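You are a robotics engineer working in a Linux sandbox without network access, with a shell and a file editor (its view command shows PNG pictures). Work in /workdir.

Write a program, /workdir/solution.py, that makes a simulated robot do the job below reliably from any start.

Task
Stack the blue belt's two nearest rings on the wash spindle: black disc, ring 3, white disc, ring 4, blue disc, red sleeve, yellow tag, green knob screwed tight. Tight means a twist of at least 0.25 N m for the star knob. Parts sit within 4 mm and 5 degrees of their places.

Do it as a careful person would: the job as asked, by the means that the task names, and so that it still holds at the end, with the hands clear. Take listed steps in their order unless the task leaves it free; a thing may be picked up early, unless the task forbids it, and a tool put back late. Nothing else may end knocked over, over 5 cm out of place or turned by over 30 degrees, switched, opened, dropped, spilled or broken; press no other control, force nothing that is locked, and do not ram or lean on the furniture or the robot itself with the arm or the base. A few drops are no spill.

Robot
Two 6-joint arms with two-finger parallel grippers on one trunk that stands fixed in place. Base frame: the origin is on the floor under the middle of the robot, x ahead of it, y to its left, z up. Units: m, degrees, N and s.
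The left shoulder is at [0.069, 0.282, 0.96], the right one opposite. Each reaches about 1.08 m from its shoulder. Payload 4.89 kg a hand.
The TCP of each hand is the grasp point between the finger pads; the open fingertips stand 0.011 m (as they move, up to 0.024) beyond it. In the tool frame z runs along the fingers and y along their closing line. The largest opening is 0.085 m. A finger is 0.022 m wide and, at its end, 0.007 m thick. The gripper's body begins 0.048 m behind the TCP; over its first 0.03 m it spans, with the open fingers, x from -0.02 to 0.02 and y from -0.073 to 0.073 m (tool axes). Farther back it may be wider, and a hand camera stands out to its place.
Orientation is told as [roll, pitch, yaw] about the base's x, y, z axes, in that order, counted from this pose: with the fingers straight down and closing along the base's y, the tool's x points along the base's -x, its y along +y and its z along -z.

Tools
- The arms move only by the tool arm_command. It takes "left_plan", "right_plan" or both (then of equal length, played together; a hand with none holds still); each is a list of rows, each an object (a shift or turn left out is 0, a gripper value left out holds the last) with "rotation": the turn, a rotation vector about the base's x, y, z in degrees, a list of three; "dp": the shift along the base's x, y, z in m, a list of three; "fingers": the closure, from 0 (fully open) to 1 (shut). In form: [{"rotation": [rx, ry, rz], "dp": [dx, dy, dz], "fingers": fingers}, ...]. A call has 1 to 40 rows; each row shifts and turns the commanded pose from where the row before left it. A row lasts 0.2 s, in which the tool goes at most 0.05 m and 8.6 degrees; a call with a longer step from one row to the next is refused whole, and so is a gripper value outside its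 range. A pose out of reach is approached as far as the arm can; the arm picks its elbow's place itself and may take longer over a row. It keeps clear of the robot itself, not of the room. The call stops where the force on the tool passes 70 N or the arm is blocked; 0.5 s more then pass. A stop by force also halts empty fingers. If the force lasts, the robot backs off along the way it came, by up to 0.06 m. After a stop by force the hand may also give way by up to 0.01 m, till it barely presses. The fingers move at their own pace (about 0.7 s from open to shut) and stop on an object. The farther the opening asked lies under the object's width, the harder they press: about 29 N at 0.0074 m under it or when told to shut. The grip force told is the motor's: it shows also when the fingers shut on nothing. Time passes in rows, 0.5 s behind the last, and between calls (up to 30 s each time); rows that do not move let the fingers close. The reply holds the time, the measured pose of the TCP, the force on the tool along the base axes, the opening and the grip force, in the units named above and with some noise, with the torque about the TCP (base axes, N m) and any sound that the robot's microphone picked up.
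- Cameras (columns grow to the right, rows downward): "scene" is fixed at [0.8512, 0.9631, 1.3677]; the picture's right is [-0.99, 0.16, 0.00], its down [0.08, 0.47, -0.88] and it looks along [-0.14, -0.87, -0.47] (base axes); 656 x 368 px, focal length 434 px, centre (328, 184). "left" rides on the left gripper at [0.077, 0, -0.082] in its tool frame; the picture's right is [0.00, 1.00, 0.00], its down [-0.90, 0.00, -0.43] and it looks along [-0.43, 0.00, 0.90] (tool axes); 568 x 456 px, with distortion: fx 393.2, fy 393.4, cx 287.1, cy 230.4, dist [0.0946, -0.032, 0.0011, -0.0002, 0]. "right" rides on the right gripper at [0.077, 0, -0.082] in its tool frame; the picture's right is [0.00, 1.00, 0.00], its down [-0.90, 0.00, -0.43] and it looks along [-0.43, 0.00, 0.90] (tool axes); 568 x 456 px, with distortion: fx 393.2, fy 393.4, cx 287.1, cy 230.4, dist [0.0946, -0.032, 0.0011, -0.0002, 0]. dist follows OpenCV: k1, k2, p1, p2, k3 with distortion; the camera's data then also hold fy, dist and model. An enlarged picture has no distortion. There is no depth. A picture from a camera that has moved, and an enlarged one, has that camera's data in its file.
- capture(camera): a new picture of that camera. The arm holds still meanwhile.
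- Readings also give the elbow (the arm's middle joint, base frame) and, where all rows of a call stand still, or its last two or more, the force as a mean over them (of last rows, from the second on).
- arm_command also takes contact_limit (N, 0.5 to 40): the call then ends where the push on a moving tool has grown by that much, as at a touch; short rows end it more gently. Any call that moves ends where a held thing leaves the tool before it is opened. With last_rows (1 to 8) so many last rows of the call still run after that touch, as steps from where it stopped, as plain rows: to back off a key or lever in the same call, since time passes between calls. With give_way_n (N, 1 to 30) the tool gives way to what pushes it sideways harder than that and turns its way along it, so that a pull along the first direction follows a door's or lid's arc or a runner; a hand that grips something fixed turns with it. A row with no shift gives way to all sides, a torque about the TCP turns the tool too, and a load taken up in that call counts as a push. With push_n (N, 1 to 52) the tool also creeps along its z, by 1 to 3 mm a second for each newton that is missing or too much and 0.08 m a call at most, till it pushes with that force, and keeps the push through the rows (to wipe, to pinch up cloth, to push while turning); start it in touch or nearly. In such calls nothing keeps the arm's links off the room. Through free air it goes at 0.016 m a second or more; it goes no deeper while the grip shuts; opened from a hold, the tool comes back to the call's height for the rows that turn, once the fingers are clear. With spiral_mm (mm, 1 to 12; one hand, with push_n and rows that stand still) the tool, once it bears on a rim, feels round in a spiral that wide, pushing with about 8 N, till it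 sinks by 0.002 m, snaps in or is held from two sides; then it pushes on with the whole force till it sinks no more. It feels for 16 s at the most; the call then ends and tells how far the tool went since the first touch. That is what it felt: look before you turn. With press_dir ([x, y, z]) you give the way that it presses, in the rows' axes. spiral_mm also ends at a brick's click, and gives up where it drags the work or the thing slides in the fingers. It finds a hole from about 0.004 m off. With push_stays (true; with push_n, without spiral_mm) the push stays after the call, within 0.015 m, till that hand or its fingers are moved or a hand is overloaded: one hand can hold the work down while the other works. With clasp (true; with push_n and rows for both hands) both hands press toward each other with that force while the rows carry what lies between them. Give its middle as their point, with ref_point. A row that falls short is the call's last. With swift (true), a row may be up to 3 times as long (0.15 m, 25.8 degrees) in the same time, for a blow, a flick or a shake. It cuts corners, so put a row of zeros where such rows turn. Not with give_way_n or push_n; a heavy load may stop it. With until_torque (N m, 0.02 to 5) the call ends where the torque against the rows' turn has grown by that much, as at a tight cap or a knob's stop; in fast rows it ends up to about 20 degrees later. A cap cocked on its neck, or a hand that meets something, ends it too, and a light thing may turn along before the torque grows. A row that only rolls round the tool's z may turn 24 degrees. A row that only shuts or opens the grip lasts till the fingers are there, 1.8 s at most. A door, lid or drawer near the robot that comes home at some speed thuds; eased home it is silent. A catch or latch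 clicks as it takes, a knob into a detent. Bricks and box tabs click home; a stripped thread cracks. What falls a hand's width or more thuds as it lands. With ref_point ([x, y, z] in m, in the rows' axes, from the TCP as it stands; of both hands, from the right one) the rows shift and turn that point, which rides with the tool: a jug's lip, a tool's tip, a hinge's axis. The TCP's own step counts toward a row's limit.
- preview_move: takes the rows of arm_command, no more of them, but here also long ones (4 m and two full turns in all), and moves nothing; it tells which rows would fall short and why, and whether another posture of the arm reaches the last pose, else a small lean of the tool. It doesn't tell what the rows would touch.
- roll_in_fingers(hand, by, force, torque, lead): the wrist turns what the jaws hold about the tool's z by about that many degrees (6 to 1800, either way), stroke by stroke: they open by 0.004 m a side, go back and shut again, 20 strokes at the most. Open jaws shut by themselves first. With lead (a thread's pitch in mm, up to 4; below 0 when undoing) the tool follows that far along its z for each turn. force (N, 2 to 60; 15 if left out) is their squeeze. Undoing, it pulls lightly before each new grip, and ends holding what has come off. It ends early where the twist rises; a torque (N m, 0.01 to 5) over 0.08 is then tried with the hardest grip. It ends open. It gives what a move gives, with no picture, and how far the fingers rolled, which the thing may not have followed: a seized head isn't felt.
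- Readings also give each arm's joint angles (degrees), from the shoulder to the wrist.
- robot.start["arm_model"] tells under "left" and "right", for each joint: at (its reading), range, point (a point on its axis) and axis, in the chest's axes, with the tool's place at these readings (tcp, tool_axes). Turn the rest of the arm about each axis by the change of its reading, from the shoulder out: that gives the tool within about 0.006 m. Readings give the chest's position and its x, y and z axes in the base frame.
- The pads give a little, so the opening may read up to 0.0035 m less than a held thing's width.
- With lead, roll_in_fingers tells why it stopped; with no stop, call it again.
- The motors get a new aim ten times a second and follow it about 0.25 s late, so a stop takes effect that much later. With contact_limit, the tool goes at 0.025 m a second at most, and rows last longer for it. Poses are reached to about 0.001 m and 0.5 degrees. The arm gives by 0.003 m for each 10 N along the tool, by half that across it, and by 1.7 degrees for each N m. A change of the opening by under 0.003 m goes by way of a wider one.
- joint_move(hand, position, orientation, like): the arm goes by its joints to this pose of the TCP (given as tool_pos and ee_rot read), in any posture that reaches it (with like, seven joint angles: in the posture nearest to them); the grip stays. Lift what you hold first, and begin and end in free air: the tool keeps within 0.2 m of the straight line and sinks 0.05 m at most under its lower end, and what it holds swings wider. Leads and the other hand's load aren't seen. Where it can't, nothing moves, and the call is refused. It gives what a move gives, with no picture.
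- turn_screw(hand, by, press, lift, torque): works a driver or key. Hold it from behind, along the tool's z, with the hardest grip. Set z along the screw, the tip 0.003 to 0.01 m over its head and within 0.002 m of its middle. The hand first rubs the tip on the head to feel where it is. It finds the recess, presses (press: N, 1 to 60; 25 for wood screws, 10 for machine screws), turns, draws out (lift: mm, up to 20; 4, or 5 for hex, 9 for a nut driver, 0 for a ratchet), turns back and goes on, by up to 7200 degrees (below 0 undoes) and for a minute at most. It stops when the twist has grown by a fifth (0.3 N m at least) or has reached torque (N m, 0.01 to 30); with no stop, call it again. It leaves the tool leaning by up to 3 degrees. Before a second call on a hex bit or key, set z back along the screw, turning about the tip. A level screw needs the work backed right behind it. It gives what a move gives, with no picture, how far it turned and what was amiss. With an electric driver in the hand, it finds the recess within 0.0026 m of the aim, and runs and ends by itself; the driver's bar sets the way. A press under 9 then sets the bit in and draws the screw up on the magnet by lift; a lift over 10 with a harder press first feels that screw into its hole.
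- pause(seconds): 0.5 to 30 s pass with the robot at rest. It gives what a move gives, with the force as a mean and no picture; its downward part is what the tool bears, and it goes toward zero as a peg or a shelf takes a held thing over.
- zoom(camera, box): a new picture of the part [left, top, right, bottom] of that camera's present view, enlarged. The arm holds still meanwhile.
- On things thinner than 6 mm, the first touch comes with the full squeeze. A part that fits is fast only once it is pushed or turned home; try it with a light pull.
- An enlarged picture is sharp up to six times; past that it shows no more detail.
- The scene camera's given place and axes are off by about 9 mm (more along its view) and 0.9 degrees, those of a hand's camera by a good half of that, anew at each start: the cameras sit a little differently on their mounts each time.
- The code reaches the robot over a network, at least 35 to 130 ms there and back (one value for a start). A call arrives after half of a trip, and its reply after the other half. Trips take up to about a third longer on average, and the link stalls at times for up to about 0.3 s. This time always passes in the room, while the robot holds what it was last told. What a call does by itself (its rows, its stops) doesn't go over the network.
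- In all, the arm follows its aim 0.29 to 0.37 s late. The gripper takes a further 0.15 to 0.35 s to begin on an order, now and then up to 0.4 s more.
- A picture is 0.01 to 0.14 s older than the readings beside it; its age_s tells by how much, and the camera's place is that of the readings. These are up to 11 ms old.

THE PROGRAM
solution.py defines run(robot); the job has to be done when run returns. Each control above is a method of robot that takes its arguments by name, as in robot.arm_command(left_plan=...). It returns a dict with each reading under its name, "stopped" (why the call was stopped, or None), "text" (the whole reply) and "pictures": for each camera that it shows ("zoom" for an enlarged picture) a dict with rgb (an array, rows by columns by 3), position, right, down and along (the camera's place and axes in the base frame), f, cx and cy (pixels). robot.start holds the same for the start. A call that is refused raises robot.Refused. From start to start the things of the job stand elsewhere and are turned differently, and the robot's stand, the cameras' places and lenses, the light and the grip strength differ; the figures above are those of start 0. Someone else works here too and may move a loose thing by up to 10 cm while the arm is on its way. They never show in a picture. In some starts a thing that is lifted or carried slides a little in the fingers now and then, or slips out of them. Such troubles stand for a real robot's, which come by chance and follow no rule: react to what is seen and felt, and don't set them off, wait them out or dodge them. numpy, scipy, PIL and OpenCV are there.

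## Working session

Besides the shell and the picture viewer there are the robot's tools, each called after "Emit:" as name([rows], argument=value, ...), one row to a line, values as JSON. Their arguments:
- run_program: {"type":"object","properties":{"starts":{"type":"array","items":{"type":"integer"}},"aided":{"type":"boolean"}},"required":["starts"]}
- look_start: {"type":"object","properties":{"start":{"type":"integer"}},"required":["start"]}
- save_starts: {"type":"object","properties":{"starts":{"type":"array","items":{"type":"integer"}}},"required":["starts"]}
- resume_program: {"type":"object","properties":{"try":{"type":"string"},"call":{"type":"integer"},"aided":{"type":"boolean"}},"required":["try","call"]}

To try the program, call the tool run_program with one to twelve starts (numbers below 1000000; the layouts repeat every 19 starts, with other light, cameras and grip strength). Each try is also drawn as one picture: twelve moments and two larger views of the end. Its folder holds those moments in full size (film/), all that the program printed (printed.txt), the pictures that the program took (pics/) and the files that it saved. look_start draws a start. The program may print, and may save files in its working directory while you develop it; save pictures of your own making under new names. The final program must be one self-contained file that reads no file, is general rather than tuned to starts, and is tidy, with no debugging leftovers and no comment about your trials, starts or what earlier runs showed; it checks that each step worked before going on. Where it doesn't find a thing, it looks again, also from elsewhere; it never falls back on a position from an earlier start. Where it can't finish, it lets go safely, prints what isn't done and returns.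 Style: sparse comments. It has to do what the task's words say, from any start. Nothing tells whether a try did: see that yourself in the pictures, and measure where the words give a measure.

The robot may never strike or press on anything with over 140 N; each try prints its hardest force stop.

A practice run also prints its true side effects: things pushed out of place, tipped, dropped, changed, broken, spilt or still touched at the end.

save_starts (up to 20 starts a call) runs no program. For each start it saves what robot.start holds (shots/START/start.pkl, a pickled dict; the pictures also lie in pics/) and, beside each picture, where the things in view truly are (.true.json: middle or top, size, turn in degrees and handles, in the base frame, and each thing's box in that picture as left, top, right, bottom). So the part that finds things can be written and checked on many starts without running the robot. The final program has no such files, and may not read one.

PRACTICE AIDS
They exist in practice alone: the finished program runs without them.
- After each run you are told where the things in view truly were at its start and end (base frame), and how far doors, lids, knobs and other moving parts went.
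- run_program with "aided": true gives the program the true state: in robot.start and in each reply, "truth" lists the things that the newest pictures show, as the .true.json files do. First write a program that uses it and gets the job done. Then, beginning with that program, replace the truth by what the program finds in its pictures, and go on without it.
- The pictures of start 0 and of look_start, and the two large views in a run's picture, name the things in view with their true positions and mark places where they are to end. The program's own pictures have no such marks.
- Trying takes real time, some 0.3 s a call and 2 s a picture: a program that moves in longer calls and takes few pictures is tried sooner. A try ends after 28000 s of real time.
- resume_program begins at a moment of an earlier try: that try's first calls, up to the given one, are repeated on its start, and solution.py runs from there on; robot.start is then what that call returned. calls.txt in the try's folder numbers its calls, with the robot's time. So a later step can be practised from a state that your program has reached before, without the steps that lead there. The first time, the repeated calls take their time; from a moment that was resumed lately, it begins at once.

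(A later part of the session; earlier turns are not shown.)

Emit:
run_program(starts=[0,1,2,5,7,11,13], aided=true)

```text
start 0: the program crashed; ended at 438 s after 168 calls; force stops 0; side effects: none; picture: runs/023_start0/film.png
truly, at the start (base frame, m): wash spindle middle [0.756, -0.109, 0.874], turned 116.0 degrees; black disc middle [0.605, 0.231, 0.809], turned -125.0 degrees; white disc middle [0.688, 0.065, 0.815], turned -25.0 degrees; blue disc middle [0.738, 0.184, 0.816], turned 145.0 degrees; red sleeve middle [0.689, 0.284, 0.81], turned 128.0 degrees; yellow lot tag middle [0.673, 0.451, 0.805], turned -177.0 degrees; steel ring middle [0.938, -0.208, 0.893], turned -17.0 degrees; steel ring middle [1.045, -0.21, 0.893], turned -65.0 degrees; star knob middle [0.788, 0.357, 0.811], turned 154.0 degrees; bench scale tare button middle [0.874, 0.465, 0.819], slid to -0.0 (shut 0.0, open 0.002); steel ring middle [0.909, 0.343, 0.818], turned -90.0 degrees; gauge block drawer middle [0.753, 0.43, 0.687], slid to 0.0 (shut 0.0, open 0.36)
truly, at the end (base frame, m): wash spindle middle [0.66, -0.099, 0.874], turned 111.0 degrees; black disc middle [0.66, 0.129, 0.809], turned -132.0 degrees; white disc middle [0.602, 0.032, 0.815], turned -45.0 degrees; blue disc middle [0.733, 0.184, 0.816], turned 140.0 degrees; red sleeve middle [0.689, 0.284, 0.81], turned 128.0 degrees; yellow lot tag middle [0.673, 0.451, 0.805], turned -177.0 degrees; steel ring middle [0.939, -0.208, 0.893], turned -18.0 degrees; steel ring middle [0.899, -0.202, 0.912], turned -76.0 degrees; star knob middle [0.788, 0.357, 0.811], turned 154.0 degrees; parts tray middle [0.955, 0.25, 0.809], turned -90.0 degrees; steel ring middle [0.909, 0.343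, 0.818], turned -90.0 degrees; steel ring middle [1.002, 0.25, 0.818], turned -22.0 degrees; steel ring middle [1.002, 0.343, 0.818], turned -39.0 degrees; bench scale tare button middle [0.874, 0.465, 0.819], slid to -0.0 (shut 0.0, open 0.002); demagnetiser pulse button middle [1.118, 0.318, 0.856], slid to -0.0 (shut 0.0, open 0.004); bench scale middle [0.96, 0.52, 0.809], turned -90.0 degrees
truly, parts that move: bench scale tare button slides from 0 (shut) to 2 (open) mm: -0 at the start, -0 to -0 on the way, -0 at the end; gauge block drawer slides from 0 (shut) to 360 (open) mm: 0 at the start, 0 to 0 on the way, 0 at the end; ramp roller turns from 0 (shut) to 360 (open) degrees: 0 at the start, 0 to 0 on the way, 0 at the end; ramp roller turns from 0 (shut) to 360 (open) degrees: 0 at the start, 0 to 0 on the way, 0 at the end; ramp roller turns from 0 (shut) to 360 (open) degrees: 0 at the start, 0 to 0 on the way, 0 at the end; demagnetiser pulse button slides from 0 (shut) to 4 (open) mm: -0 at the start, -0 to -0 on the way, -0 at the end
Traceback (most recent call last):
  File "solution.py", line 1389, in run
    try: _run(Spy(robot))
         ~~~~^^^^^^^^^^^^
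  File "solution.py", line 1421, in _run
    DEV.drop=None; at=np.r_[job.load.sight.pos[:2],cell.bench]; job.let_go(); DEV.views=[]; tag('recover '+name)
                                                                ~~~~~~~~~~^^
  File "solution.py", line 1268, in let_go
    self.withdraw(arm)
    ~~~~~~~~~~~~~^^^^^
  File "solution.py", line 1129, in withdraw
    raise Retry(f"the {arm.side} hand is caught")
<run_path>.Retry: the left hand is caught

start 1: the program ran to its end; ended at 949 s after 378 calls; force stops 0; side effects: none; picture: runs/023_start1/film.png
truly, at the start (base frame, m): wash spindle middle [0.666, -0.019, 0.874], turned 170.0 degrees; black disc middle [0.491, 0.167, 0.809], turned -22.0 degrees; white disc middle [0.635, 0.144, 0.815], turned -82.0 degrees; blue disc middle [0.628, 0.322, 0.816], turned -95.0 degrees; red sleeve middle [0.602, 0.487, 0.81], turned 148.0 degrees; yellow lot tag middle [0.518, 0.418, 0.805], turned 68.0 degrees; steel ring middle [0.797, -0.151, 0.893], turned -19.0 degrees; steel ring middle [0.904, -0.163, 0.893], turned -69.0 degrees; star knob middle [0.539, 0.261, 0.811], turned -78.0 degrees; steel ring middle [0.759, 0.393, 0.818], turned -90.0 degrees; bench scale tare button middle [0.724, 0.515, 0.819], slid to -0.0 (shut 0.0, open 0.002); parts tray middle [0.805, 0.3, 0.809], turned -90.0 degrees; steel ring middle [0.852, 0.3, 0.818], turned -22.0 degrees; steel ring middle [0.852, 0.393, 0.818], turned -39.0 degrees; bench scale middle [0.81, 0.57, 0.809], turned -90.0 degrees; demagnetiser pulse button middle [0.968, 0.368, 0.856], slid to -0.0 (shut 0.0, open 0.004)
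truly, at the end (base frame, m): wash spindle middle [0.666, -0.018, 0.874], turned 170.0 degrees; black disc middle [0.54, 0.05, 0.809], turned -16.0 degrees; white disc middle [0.596, 0.149, 0.815], turned -72.0 degrees; blue disc middle [0.614, 0.155, 0.846], turned -104.0 degrees; red sleeve middle [0.625, 0.246, 0.813], turned -138.0 degrees; yellow lot tag middle [0.528, 0.241, 0.818], turned 65.0 degrees; steel ring middle [0.7, -0.028, 0.86], turned 48.0 degrees; steel ring middle [0.751, -0.072, 0.879], turned -22.0 degrees; star knob middle [0.554, 0.226, 0.811], turned -88.0 degrees
truly, parts that move: bench scale tare button slides from 0 (shut) to 2 (open) mm: -0 at the start, -0 to -0 on the way, -0 at the end; demagnetiser pulse button slides from 0 (shut) to 4 (open) mm: -0 at the start, -0 to -0 on the way, -0 at the end; gauge block drawer slides from 0 (shut) to 360 (open) mm: 0 at the start, 0 to 0 on the way, 0 at the end; gauge platen slides from 0 (shut) to 55 (open) mm: -0 at the start, -0 to -0 on the way, -0 at the end

start 2: the program ran to its end; ended at 1161 s after 492 calls; force stops 0; side effects: ws low was dropped, not set down; ws mid was dropped, not set down; picture: runs/023_start2/film.png
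truly, at the start (base frame, m): wash spindle middle [0.717, -0.145, 0.874], turned 43.0 degrees; black disc middle [0.69, 0.084, 0.809], turned -142.0 degrees; white disc middle [0.805, -0.007, 0.815], turned -15.0 degrees; blue disc middle [0.734, 0.216, 0.816], turned -123.0 degrees; red sleeve middle [0.597, 0.332, 0.81], turned -170.0 degrees; yellow lot tag middle [0.606, 0.223, 0.805], turned -92.0 degrees; steel ring middle [0.901, -0.257, 0.893], turned -18.0 degrees; steel ring middle [0.995, -0.261, 0.893], turned -65.0 degrees; star knob middle [0.693, 0.349, 0.811], turned 105.0 degrees; bench scale tare button middle [0.824, 0.415, 0.819], slid to -0.0 (shut 0.0, open 0.002); steel ring middle [0.859, 0.293, 0.818], turned -90.0 degrees; bench scale middle [0.91, 0.47, 0.809], turned -90.0 degrees; steel ring middle [0.952, 0.293, 0.818], turned -39.0 degrees; parts tray middle [0.905, 0.2, 0.809], turned -90.0 degrees; steel ring middle [0.952, 0.2, 0.818], turned -22.0 degrees
truly, at the end (base frame, m): wash spindle middle [0.717, -0.145, 0.874], turned 43.0 degrees; black disc middle [0.681, -0.017, 0.809], turned -147.0 degrees; white disc middle [0.73, -0.046, 0.825], turned 103.0 degrees; blue disc middle [0.719, 0.037, 0.816], turned -145.0 degrees; yellow lot tag middle [0.626, 0.005, 0.805], turned -171.0 degrees; steel ring middle [0.69, -0.273, 0.813], turned -35.0 degrees; steel ring middle [0.646, -0.247, 0.83], turned -69.0 degrees; star knob middle [0.687, 0.09, 0.811], turned 84.0 degrees
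truly, parts that move: bench scale tare button slides from 0 (shut) to 2 (open) mm: -0 at the start, -0 to -0 on the way, -0 at the end; gauge block drawer slides from 0 (shut) to 360 (open) mm: 0 at the start, 0 to 0 on the way, 0 at the end; demagnetiser pulse button slides from 0 (shut) to 4 (open) mm: -0 at the start, -0 to -0 on the way, -0 at the end; demagnetiser switch turns from 0 (shut) to 60 (open) degrees: 0 at the start, 0 to 0 on the way, 0 at the end

start 5: the program ran to its end; ended at 912 s after 382 calls; force stops 0; side effects: none; picture: runs/023_start5/film.png
truly, at the start (base frame, m): wash spindle middle [0.654, -0.13, 0.874], turned 141.0 degrees; black disc middle [0.572, 0.27, 0.809], turned 152.0 degrees; white disc middle [0.586, 0.067, 0.815], turned 83.0 degrees; blue disc middle [0.69, 0.181, 0.816], turned -71.0 degrees; red sleeve middle [0.55, 0.368, 0.81], turned 86.0 degrees; yellow lot tag middle [0.542, 0.174, 0.805], turned -109.0 degrees; steel ring middle [0.829, -0.273, 0.893], turned 12.0 degrees; steel ring middle [0.945, -0.26, 0.893], turned -65.0 degrees; star knob middle [0.693, 0.372, 0.811], turned -46.0 degrees; bench scale tare button middle [0.774, 0.415, 0.819], slid to -0.0 (shut 0.0, open 0.002); steel ring middle [0.809, 0.293, 0.818], turned -90.0 degrees
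truly, at the end (base frame, m): wash spindle middle [0.654, -0.13, 0.874], turned 141.0 degrees; black disc middle [0.61, 0.095, 0.818], turned 164.0 degrees; white disc middle [0.624, 0.03, 0.815], turned 77.0 degrees; blue disc middle [0.642, 0.025, 0.846], turned -76.0 degrees; red sleeve middle [0.498, 0.062, 0.813], turned 57.0 degrees; yellow lot tag middle [0.563, 0.024, 0.805], turned -161.0 degrees; steel ring middle [0.63, -0.237, 0.813], turned 39.0 degrees; steel ring middle [0.793, -0.241, 0.901], turned -59.0 degrees; star knob middle [0.605, 0.224, 0.816], turned 9.0 degrees
truly, parts that move: bench scale tare button slides from 0 (shut) to 2 (open) mm: -0 at the start, -0 to -0 on the way, -0 at the end; gauge block drawer slides from 0 (shut) to 360 (open) mm: 0 at the start, 0 to 0 on the way, 0 at the end; demagnetiser pulse button slides from 0 (shut) to 4 (open) mm: -0 at the start, -0 to -0 on the way, -0 at the end; height gauge zero button slides from 0 (shut) to 4 (open) mm: -0 at the start, -0 to -0 on the way, -0 at the end; gauge platen slides from 0 (shut) to 55 (open) mm: -0 at the start, -0 to -0 on the way, -0 at the end

start 7: the program ran to its end; ended at 936 s after 385 calls; force stops 0; side effects: none; picture: runs/023_start7/film.png
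truly, at the start (base frame, m): wash spindle middle [0.614, -0.048, 0.874], turned -45.0 degrees; black disc middle [0.586, 0.156, 0.809], turned 57.0 degrees; white disc middle [0.77, 0.047, 0.815], turned -84.0 degrees; blue disc middle [0.655, 0.27, 0.816], turned -114.0 degrees; red sleeve middle [0.496, 0.164, 0.81], turned -20.0 degrees; yellow lot tag middle [0.56, 0.328, 0.805], turned 83.0 degrees; steel ring middle [0.851, -0.203, 0.893], turned -20.0 degrees; steel ring middle [0.977, -0.205, 0.893], turned -68.0 degrees; star knob middle [0.581, 0.401, 0.811], turned 12.0 degrees; bench scale tare button middle [0.774, 0.465, 0.819], slid to -0.0 (shut 0.0, open 0.002); steel ring middle [0.809, 0.343, 0.818], turned -90.0 degrees; bench scale middle [0.86, 0.52, 0.809], turned -90.0 degrees; steel ring middle [0.902, 0.343, 0.818], turned -39.0 degrees; gauge block drawer middle [0.653, 0.43, 0.687], slid to 0.0 (shut 0.0, open 0.36); parts tray middle [0.855, 0.25, 0.809], turned -90.0 degrees; steel ring middle [0.902, 0.25, 0.818], turned -22.0 degrees
truly, at the end (base frame, m): 
truly, parts that move: bench scale tare button slides from 0 (shut) to 2 (open) mm: -0 at the start, -0 to -0 on the way, -0 at the end; gauge block drawer slides from 0 (shut) to 360 (open) mm: 0 at the start, 0 to 0 on the way, 0 at the end; demagnetiser pulse button slides from 0 (shut) to 4 (open) mm: -0 at the start, -0 to -0 on the way, -0 at the end; demagnetiser switch turns from 0 (shut) to 60 (open) degrees: 0 at the start, 0 to 0 on the way, 0 at the end

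start 11: the program ran to its end; ended at 1002 s after 434 calls; force stops 0; side effects: ws mid was dropped, not set down; ws low was dropped, not set down; picture: runs/023_start11/film.png
truly, at the start (base frame, m): wash spindle middle [0.578, -0.097, 0.874], turned -93.0 degrees; black disc middle [0.507, 0.095, 0.809], turned 145.0 degrees; white disc middle [0.625, 0.077, 0.815], turned 130.0 degrees; blue disc middle [0.481, 0.362, 0.816], turned 180.0 degrees; red sleeve middle [0.618, 0.308, 0.81], turned -163.0 degrees; yellow lot tag middle [0.631, 0.429, 0.805], turned -141.0 degrees; steel ring middle [0.796, -0.21, 0.893], turned -23.0 degrees; steel ring middle [0.917, -0.216, 0.893], turned -65.0 degrees; star knob middle [0.502, 0.269, 0.811], turned -54.0 degrees; steel ring middle [0.759, 0.343, 0.818], turned -90.0 degrees; bench scale tare button middle [0.724, 0.465, 0.819], slid to -0.0 (shut 0.0, open 0.002); parts tray middle [0.805, 0.25, 0.809], turned -90.0 degrees
truly, at the end (base frame, m): wash spindle middle [0.578, -0.097, 0.874], turned -93.0 degrees; black disc middle [0.468, 0.005, 0.809], turned -38.0 degrees; white disc middle [0.599, 0.01, 0.815], turned 118.0 degrees; blue disc middle [0.606, 0.08, 0.816], turned 142.0 degrees; red sleeve middle [0.652, 0.278, 0.813], turned 31.0 degrees; yellow lot tag middle [0.558, 0.022, 0.823], turned -100.0 degrees; steel ring middle [0.794, -0.206, 0.893], turned -165.0 degrees; steel ring middle [0.814, -0.214, 0.919], turned -61.0 degrees; star knob middle [0.533, 0.022, 0.811], turned -89.0 degrees
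truly, parts that move: bench scale tare button slides from 0 (shut) to 2 (open) mm: -0 at the start, -0 to -0 on the way, -0 at the end; gauge block drawer slides from 0 (shut) to 360 (open) mm: 0 at the start, 0 to 0 on the way, 0 at the end; gauge platen slides from 0 (shut) to 55 (open) mm: -0 at the start, -0 to -0 on the way, -0 at the end; demagnetiser pulse button slides from 0 (shut) to 4 (open) mm: -0 at the start, -0 to -0 on the way, -0 at the end

start 13: the program crashed; ended at 885 s after 383 calls; force stops 0; side effects: ws tag is still touched; ws mid was dropped, not set down; ws low was dropped, not set down; picture: runs/023_start13/film.png
truly, at the start (base frame, m): wash spindle middle [0.534, -0.158, 0.874], turned 56.0 degrees; black disc middle [0.436, 0.043, 0.809], turned 42.0 degrees; white disc middle [0.55, 0.037, 0.815], turned -36.0 degrees; blue disc middle [0.605, 0.195, 0.816], turned -99.0 degrees; red sleeve middle [0.528, 0.215, 0.81], turned 176.0 degrees; yellow lot tag middle [0.453, 0.226, 0.805], turned -66.0 degrees; steel ring middle [0.759, -0.299, 0.893], turned 10.0 degrees; steel ring middle [0.882, -0.31, 0.893], turned 112.0 degrees; star knob middle [0.462, 0.334, 0.811], turned 40.0 degrees; steel ring middle [0.709, 0.243, 0.818], turned -90.0 degrees; bench scale tare button middle [0.674, 0.365, 0.819], slid to -0.0 (shut 0.0, open 0.002); parts tray middle [0.755, 0.15, 0.809], turned -90.0 degrees; steel ring middle [0.802, 0.15, 0.818], turned -22.0 degrees; steel ring middle [0.802, 0.243, 0.818], turned -39.0 degrees
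truly, at the end (base frame, m): wash spindle middle [0.534, -0.158, 0.874], turned 56.0 degrees; black disc middle [0.496, -0.067, 0.809], turned 27.0 degrees; white disc middle [0.486, -0.003, 0.815], turned -21.0 degrees; blue disc middle [0.543, 0.063, 0.816], turned -137.0 degrees; red sleeve middle [0.48, 0.06, 0.81], turned 167.0 degrees; yellow lot tag middle [0.502, -0.001, 0.835], turned -133.0 degrees; steel ring middle [0.658, -0.061, 0.813], turned -38.0 degrees; steel ring middle [0.782, -0.293, 0.893], turned 117.0 degrees; star knob middle [0.479, 0.127, 0.811], turned -28.0 degrees; parts tray middle [0.755, 0.151, 0.809], turned -90.0 degrees; steel ring middle [0.709, 0.243, 0.818], turned -90.0 degrees; steel ring middle [0.802, 0.15, 0.818], turned -22.0 degrees; steel ring middle [0.802, 0.243, 0.818], turned -39.0 degrees; bench scale tare button middle [0.674, 0.365, 0.819], slid to -0.0 (shut 0.0, open 0.002)
truly, parts that move: bench scale tare button slides from 0 (shut) to 2 (open) mm: -0 at the start, -0 to -0 on the way, -0 at the end; gauge block drawer slides from 0 (shut) to 360 (open) mm: 0 at the start, 0 to 0 on the way, 0 at the end; demagnetiser pulse button slides from 0 (shut) to 4 (open) mm: -0 at the start, -0 to -0 on the way, -0 at the end
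Traceback (most recent call last):
  File "solution.py", line 1415, in _run
    if not job.take(plan,name): continue
           ~~~~~~~~^^^^^^^^^^^
  File "solution.py", line 1357, in g
    r=f(s,*a,**k)
  File "solution.py", line 1081, in take
    self.load.check()
    ~~~~~~~~~~~~~~~^^
  File "solution.py", line 1003, in check
    raise Retry(f"the {self.name} left the fingers")
<run_path>.Retry: the white disc left the fingers

During handling of the above exception, another exception occurred:

Traceback (most recent call last):
  File "solution.py", line 1389, in run
    try: _run(Spy(robot))
         ~~~~^^^^^^^^^^^^
  File "solution.py", line 1417, in _run
    log('take failed',name,e); job.let_go(); del cell.parts[name]; continue
                               ~~~~~~~~~~^^
  File "solution.py", line 1268, in let_go
    self.withdraw(arm)
    ~~~~~~~~~~~~~^^^^^
  File "solution.py", line 1129, in withdraw
    raise Retry(f"the {arm.side} hand is caught")
<run_path>.Retry: the right hand is caught
```

```bash
cd /workdir; ls; ls src dev runs | head -150; wc -l src/*; cat dev/build.sh
```

```text
dev
layouts.txt
pics
runs
shots
solution.py
src
start0
dev:
base.py
build.sh
collect.py
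gripview.py
hook.py
kin.py
m1.py
m2.py
m3.py
m4.py
m5.py
mont.py
off.py
rims.py
solution_019.py
src_016
src_017
src_021
sum.sh
t1.py
t10.py
t11.py
t12.py
t13.py
t14.py
t2.py
t20.py
t21.py
t22.py
t23.py
t24.py
t25.py
t26.py
t27.py
t28.py
t29.py
t3.py
t30.py
t31.py
t32.py
t33.py
t5.py
t6.py
t7.py
t8.py
t9.py
vis0.py
x1.py
x2.py
x3.py
x4.py

runs:
002_start0
003_start8
004_start8
005_start8
006_start8
007_start2
008_start1
009_start0
010_start13
010_start18
011_start0
012_start10
012_start13
012_start18
012_start3
013_start13
014_start13
015_start1
015_start12
015_start17
015_start18
015_start2
015_start4
015_start7
015_start8
016_start11
016_start14
016_start15
016_start16
016_start19
016_start22
016_start29
016_start32
016_start37
016_start5
016_start6
016_start9
017_start19
017_start20
017_start21
017_start22
017_start23
017_start24
017_start25
017_start26
017_start27
017_start28
017_start30
017_start9
018_start0
018_start1
018_start13
018_start17
018_start2
018_start4
018_start6
018_start8
019_start100
019_start101
019_start102
019_start103
019_start104
019_start105
019_start106
019_start107
019_start108
019_start109
020_start110
020_start111
020_start112
020_start113
020_start114
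020_start115
020_start116
020_start117
020_start118
020_start119
020_start120
020_start121
021_start119
021_start122
021_start123
021_start124
021_start125
021_start126
021_start127
021_start128
021_start129
021_start130
021_start131
021_start132
022_start0
022_start1
022_start10
022_start11
022_start14
  182 src/a_shapes.py
  222 src/b_vision.py
  152 src/c_arm.py
   70 src/d_reading.py
  137 src/e_cell.py
  196 src/f_survey.py
  342 src/g_job.py
 1301 total
#!/bin/bash
# build.sh [extra dev files...]
cd /workdir; python3 - "$@" <<'P'
import glob,sys
s='\n\n'.join(open(f).read() for f in sorted(glob.glob('src/[a-y]_*.py')))
for f in sys.argv[1:]: s+=open(f).read()
compile(s,'solution.py','exec'); open('solution.py','w').write(s)
P
```

```bash
cd /workdir; cat src/g_job.py
```

```text
TIGHT_TORQUE = 0.4
THREAD_PITCH = 1.5
THREAD_START = 143 * MM


class Load:
    """A part in the fingers, in the tool's axes."""

    def __init__(self, arm, name, sight):
        self.arm, self.name, self.shape = arm, name, SHAPES[name]
        self.origin, self.origin_yaw = sight.pos, arm.pose.yaw
        self.note(sight)

    def note(self, sight):
        self.pos, self.rot = (sight.pos - self.arm.pos) @ self.arm.rot, self.arm.rot.T @ sight.rot

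    @property
    def sight(self):
        return Sight(self.arm.pos + self.arm.rot @ self.pos, self.arm.rot @ self.rot)

    def pose_for(self, pos, yaw):
        """The tool pose that holds the part upright at pos."""
        tilt = np.degrees(np.arctan2(self.rot[0, 2], -self.rot[2, 2]))
        return Pose(pos - attitude(yaw, tilt) @ self.pos, yaw, tilt)

    def balls(self, pose):
        hull = pose.pos + (self.pos + self.shape.hull() @ self.rot.T) @ pose.rot.T
        return np.vstack([self.arm.balls(pose, self.shape.width), np.c_[hull, np.zeros(len(hull))]])

    def check(self):
        if not self.arm.holds(self.shape):
            raise Retry(f"the {self.name} left the fingers")

    def measure(self, view):
        """Finds how the part sits in the fingers now."""
        self.check()
        known, level = self.sight, self.arm.pose.level
        sights = []
        for sink in np.arange(0, 17, 2) * MM:
            sunk = known.pos - sink * UP
            sights += [fit(view, self.shape, pos, known.rot, (3, 2, 2, 0.1, 1, 0), level, (4, 3, 2, 2, 1.5))
                       for pos in (sunk, scan(view, self.shape, sunk, 0.012)[0][1])]
            best = max(sights, key=lambda s: s.support - 0.01 * abs(s.pos[2] - known.pos[2]) / MM)
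            if best.support > 0.8:
                break
        if best.support < 0.35:
            raise Retry(f"the {self.name} is not seen in the fingers")
        self.note(best)
        view.mask(best.pos + self.shape.hull() @ best.rot.T, 3)
        return best


class Job(Scout):
    def __init__(self, robot):
        super().__init__(robot)
        self.load, self.tight = None, False

    def stack(self, name):
        troubled = False
        for _ in range(12):
            try:
                if troubled:
                    self.recover(name)
                    troubled = False
                if name not in self.cell.stacked:
                    self.transfer(name)
                if name in self.cell.stacked:
                    return
            except Retry as trouble:
                print(f"Trying again: {trouble}.")
                troubled = True
        raise GiveUp(f"the {name} could not be set on the spindle")

    def transfer(self, name):
        plan = plan_transfer(self.cell, self.arms, name)
        if not self.take(plan, name):
            return
        if plan.relay is not None:
            self.set_down(plan.relay, plan.set_yaw)
            return
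        if not self.load_on_shaft():
            self.bring_over_spindle(plan.set_yaw)
        self.set_on_spindle()

    def take(self, plan, name):
        """Grips the part. Returns False if things have moved, so that the plan is out of date."""
        arm, shape, part = plan.arm, SHAPES[name], self.cell.parts[name]
        grasp = grasp_pose(shape, part.pos, plan.take_yaw, plan.tilt)
        self.travel(arm, arm.within_reach(grasp.at_height(self.safe_height)))
        arm.set_fingers(shape.span)
        seen, moved = self.refresh(arm.look(), part.pos, name)
        if moved:
            return False
        if not seen:
            raise Retry(f"the {name} is not where it was")
        if arm.feel(grasp.backed(0, shape.height - shape.finger_height + 0.015), 5 * MM, 6):
            raise Retry(f"the hand touched something on its way to the {name}")
        sight = find_again(arm.look(), shape, part)
        if not sight:
            raise Retry(f"the {name} is not where it was")
        part.pos = sight.pos
        grasp = grasp_pose(shape, part.pos, plan.take_yaw, plan.tilt)
        arm.settle(grasp.at_height(arm.pos[2]), MM)
        if arm.feel(grasp, 2.5 * MM, 6):
            raise Retry(f"the hand touched something beside the {name}")
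        arm.settle(grasp, 0.8 * MM)
        arm.set_fingers(0)
        self.load = Load(arm, name, part)
        self.load.pos[1] = 0
        self.load.check()
        return True

    def route(self, goal):
        """The way to goal, rising no higher and no sooner than it must."""
        load, arm = self.load, self.load.arm
        poses = [arm.pose, *arm.path(arm.pose, goal)]
        route, height = [], arm.pos[2] + 0.04
        for stretch in zip(poses, poses[1:] + [goal]):
            while True:
                here, ahead = (arm.within_reach(pose.at_height(height)) for pose in stretch)
                balls = np.vstack([load.balls(here), load.balls(ahead)])
                if height > self.safe_height + 0.02 or self.cell.leaves_room(balls, load.name):
                    break
                height += 0.01
            route.append(here)
        return route + [goal]

    def carry(self, goal):
        load, arm, route = self.load, self.load.arm, self.route(goal)
        stopped = arm.feel(arm.pose.backed(0, 0.025), 5 * MM, 15)
        load.check()
        if stopped:
            raise Retry(f"the {load.name} did not come free")
        arm.move(*route, step=0.03)
        load.check()

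    def set_down(self, pos, yaw):
        load, arm = self.load, self.load.arm
        self.carry(load.pose_for(pos + 0.035 * UP, yaw))
        with suppress(Retry):
            load.measure(arm.look())
        load.check()
        if not arm.feel(load.pose_for(pos + 6 * MM * UP, yaw), 4 * MM, 5):
            arm.feel(load.pose_for(pos - 0.012 * UP, yaw), 1.5 * MM, 4)
        self.cell.parts[load.name].pos = np.r_[load.sight.pos[:2], pos[2]]
        self.release()

    def release(self):
        arm = self.load.arm
        arm.set_fingers(self.load.shape.span)
        self.load = None
        self.withdraw(arm)

    def withdraw(self, arm):
        """Rises by feel until the hand is above the machinery."""
        height = max(arm.pos[2] + 0.025, self.cell.bench + 0.12)
        if arm.feel(arm.pose.at_height(height), 5 * MM, 15, give_way_n=3):
            raise Retry(f"the {arm.side} hand is caught")
        arm.move(arm.within_reach(arm.pose.at_height(max(arm.pos[2], self.safe_height))), tolerance=0.02)

    def bring_over_spindle(self, yaw):
        cell, load, arm = self.cell, self.load, self.load.arm
        self.carry(staging_pose(load.pose_for(cell.seat(load.name), yaw), load.name))
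        view = arm.look()
        load.measure(view)
        self.measure_spindle(view)
        above = cell.spindle.pos + (SPINDLE_HEIGHT + 8 * MM) * UP
        hover = load.pose_for(above, yaw)
        arm.move(hover.backed(0, 0.012), hover, step=0.025)
        load.measure(arm.look())
        arm.settle(load.pose_for(above, yaw))

    def measure_spindle(self, view):
        known = self.cell.spindle
        sight = self.search_view(view, SPINDLE, known, known.pos, 0.13)
        if not sight or apart(sight.pos, known.pos) > 0.015:
            raise Retry("the spindle is not where it was")
        self.cell.spindle = sight

    def load_height(self):
        return self.load.sight.pos[2] - self.cell.bench

    def load_on_shaft(self):
        return apart(self.load.sight.pos, self.cell.spindle.pos) < 0.03 and self.load_height() < SPINDLE_HEIGHT + 5 * MM

    def set_on_spindle(self):
        cell, name, arm = self.cell, self.load.name, self.load.arm
        cell.parts[name].pos = cell.seat(name)
        outlook = staging_pose(self.load.pose_for(cell.seat(name), arm.pose.yaw), name).backed(0, 0.02)
        self.lower()
        if not cell.stacked:
            self.check_threaded()
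        if name == KNOB:
            self.screw()
        self.release()
        self.fly(arm, arm.within_reach(outlook))
        if not self.is_seated(name, arm.look()):
            raise Retry(f"the {name} is not seen in its place")

    def lower(self):
        """Lowers the load until it bears on its seat. Where it catches on a rim, the hand feels round for the way on."""
        load, arm, yaw = self.load, self.load.arm, self.load.arm.pose.yaw
        seat = THREAD_START if load.name == KNOB else SEATS[load.name]
        lowest_rim = seat + 3 * MM if load.name in RINGS else max(seat + 1.5 * MM, SHOULDER_HEIGHT - 6 * MM)
        for attempt in range(6):
            self.descend(seat, 2 * attempt)
            if self.load_height() > lowest_rim and arm.holds(load.shape):
                arm.play([STILL] * 3, push_n=8, spiral_mm=5, press_dir=[0, 0, -1])
            load.check()
            if abs(self.load_height() - seat) > 3 * MM:
                load.measure(arm.look())
            if self.load_height() < SEATS[load.name] - 5 * MM:
                raise Retry(f"the {load.name} missed its seat")
            if self.load_height() < seat + (7 if load.name in RINGS else 4) * MM:
                return
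            centred = self.cell.spindle.pos + (self.load_height() + 3 * MM) * UP
            arm.feel(load.pose_for(centred, yaw), MM, 8, give_way_n=2)
        raise Retry(f"the {load.name} would not go down the spindle")

    def descend(self, seat, extra_force):
        """Goes down to the first touch: gently over the shaft's shoulder and on to the seat, briskly between."""
        arm = self.load.arm
        for level, step, force in ((max(SHOULDER_HEIGHT - 8 * MM, seat + 8 * MM), 2 * MM, 4),
                                   (seat + 8 * MM, 4 * MM, 10), (seat - 0.018, 1.5 * MM, 6)):
            drop = self.load_height() - level
            if drop > 3 * MM and arm.feel(arm.pose.backed(0, -drop), step, force + extra_force, give_way_n=2):
                return

    def check_threaded(self):
        """Beside the shaft the plate feels just like the first part's seat; a sideways nudge tells them apart."""
        arm, seated = self.load.arm, self.load.arm.pose
        arm.move(seated.backed(0, 4 * MM), step=2 * MM)
        if not arm.feel(seated.backed(5 * MM, 4 * MM), 0.5 * MM, 3):
            raise Retry(f"the {self.load.name} is not on the shaft")
        arm.move(seated, step=2 * MM)

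    def rise_on_spindle(self, name, view, highest=0.0):
        """How far the part lies above its seat, or None if it is not seen there."""
        seat, shape = self.cell.seat(name), SHAPES[name]
        if name != KNOB:
            view = view.arm.look_closer(view, seat + np.vstack([shape.hull(), shape.hull() + highest * UP]))
            shaft = [circle(8 * MM, z, 12)[0] for z in (shape.height, SPINDLE_HEIGHT - SEATS[name])]
            view.mask(seat + np.vstack(shaft), 1)
        sight = max((fit(view, shape, seat + guess * UP, np.eye(3), (1, 1, 4, 0, 0, 0), widths=widths)
                     for guess in np.arange(0, highest + MM, 3 * MM)
                     for widths in ((12, 8, 5, 3, 2, 1.5), (6, 4, 3, 2, 1.5))), key=lambda s: s.support)
        return sight.pos[2] - seat[2] if sight.support > 0.5 else None

    def screw(self):
        """Turns the knob down until it is tight, checking by sight that it follows the thread."""
        load, arm = self.load, self.load.arm
        seated_grip = arm.pos[2] - (self.load_height() - SEATS[KNOB])
        for _ in range(7):
            reply = arm.read(self.robot.roll_in_fingers(hand=arm.side, by=1440, force=15, torque=TIGHT_TORQUE,
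                                                        lead=THREAD_PITCH))
            resisted = "torque" in (reply["stopped"] or "")
            rise = self.rise_on_spindle(KNOB, arm.look(), 12 * MM)
            if resisted:
                self.tight = rise is None or rise < 2.5 * MM
                break
            if rise is not None:
                arm.move(arm.pose.at_height(seated_grip + rise), step=2 * MM)
        if not self.tight:
            for _ in range(4):
                arm.read(self.robot.roll_in_fingers(hand=arm.side, by=-1440, force=25, lead=-THREAD_PITCH))
                if arm.holds(load.shape):
                    break
            raise Retry("the knob did not run down its thread")

    def is_seated(self, name, view):
        cell = self.cell
        cell.spindle = find_again(view, spindle_shape(cell.stacked + (name,)), cell.spindle) or cell.spindle
        rise = self.rise_on_spindle(name, view)
        if rise is None or not -7 * MM < rise < 3.5 * MM or (name == KNOB and not self.tight):
            return False
        del cell.parts[name]
        cell.stacked += (name,)
        return True

    def put_back(self):
        """Sets the load down where it came from or, if it cannot be brought there, where it is."""
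        load, arm = self.load, self.load.arm
        above_tip = arm.pose.backed(0, SPINDLE_HEIGHT + 0.01 - self.load_height())
        if not (self.load_on_shaft() and arm.feel(above_tip, 3 * MM, 12, give_way_n=2)):
            with suppress(Retry):
                self.set_down(load.origin, load.origin_yaw)
        if self.load and arm.holds(load.shape):
            arm.feel(arm.pose.backed(0, -self.load_height() - 0.01), 3 * MM, 4)
            self.release()

    def let_go(self):
        if self.load and self.load.arm.holds(self.load.shape):
            self.put_back()
        self.load = None
        for arm in self.arms:
            if arm.pos[2] < self.safe_height - 0.01:
                self.withdraw(arm)
            arm.set_fingers(FULL_OPENING)

    def recover(self, name):
        """Empties the hands and finds out where the spindle and the part are now."""
        cell, load = self.cell, self.load
        lost_at = np.r_[load.sight.pos[:2], cell.bench] if load and not load.arm.holds(load.shape) else None
        self.let_go()
        left_on_spindle = apart(cell.parts[name].pos, cell.spindle.pos) < 0.02
        self.locate(SPINDLE)
        for yaw in (0, 50, -50) if left_on_spindle else ():
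            view = self.look_at(cell.seat(name), 0.33, yaw, -12)
            if self.is_seated(name, view):
                return
            rise = self.rise_on_spindle(name, view, SPINDLE_HEIGHT - SEATS[name])
            if rise is not None:
                cell.parts[name].pos = cell.seat(name) + rise * UP
                return
        self.locate(name, lost_at)

    def clear_hands(self):
        for _ in range(3):
            with suppress(Retry, self.robot.Refused):
                self.let_go()
                for arm in sorted(self.arms, key=lambda arm: arm.pos[2]):
                    self.fly(arm, arm.rest)
                return
        print("The hands could not be moved clear.")


def run(robot):
    job = Job(robot)
    try:
        for _ in range(2):
            with suppress(Retry):
                job.survey()
                break
        else:
            raise GiveUp("the hands were stopped while looking round")
        for name in SHAPES:
            job.stack(name)
    except (GiveUp, robot.Refused) as trouble:
        print(f"Stopped: {trouble}.")
    job.clear_hands()
    missing = [name for name in SHAPES if name not in job.cell.stacked]
    print(f"Not done: {', '.join(missing)}." if missing else "All parts are stacked and the knob is tight.")
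```

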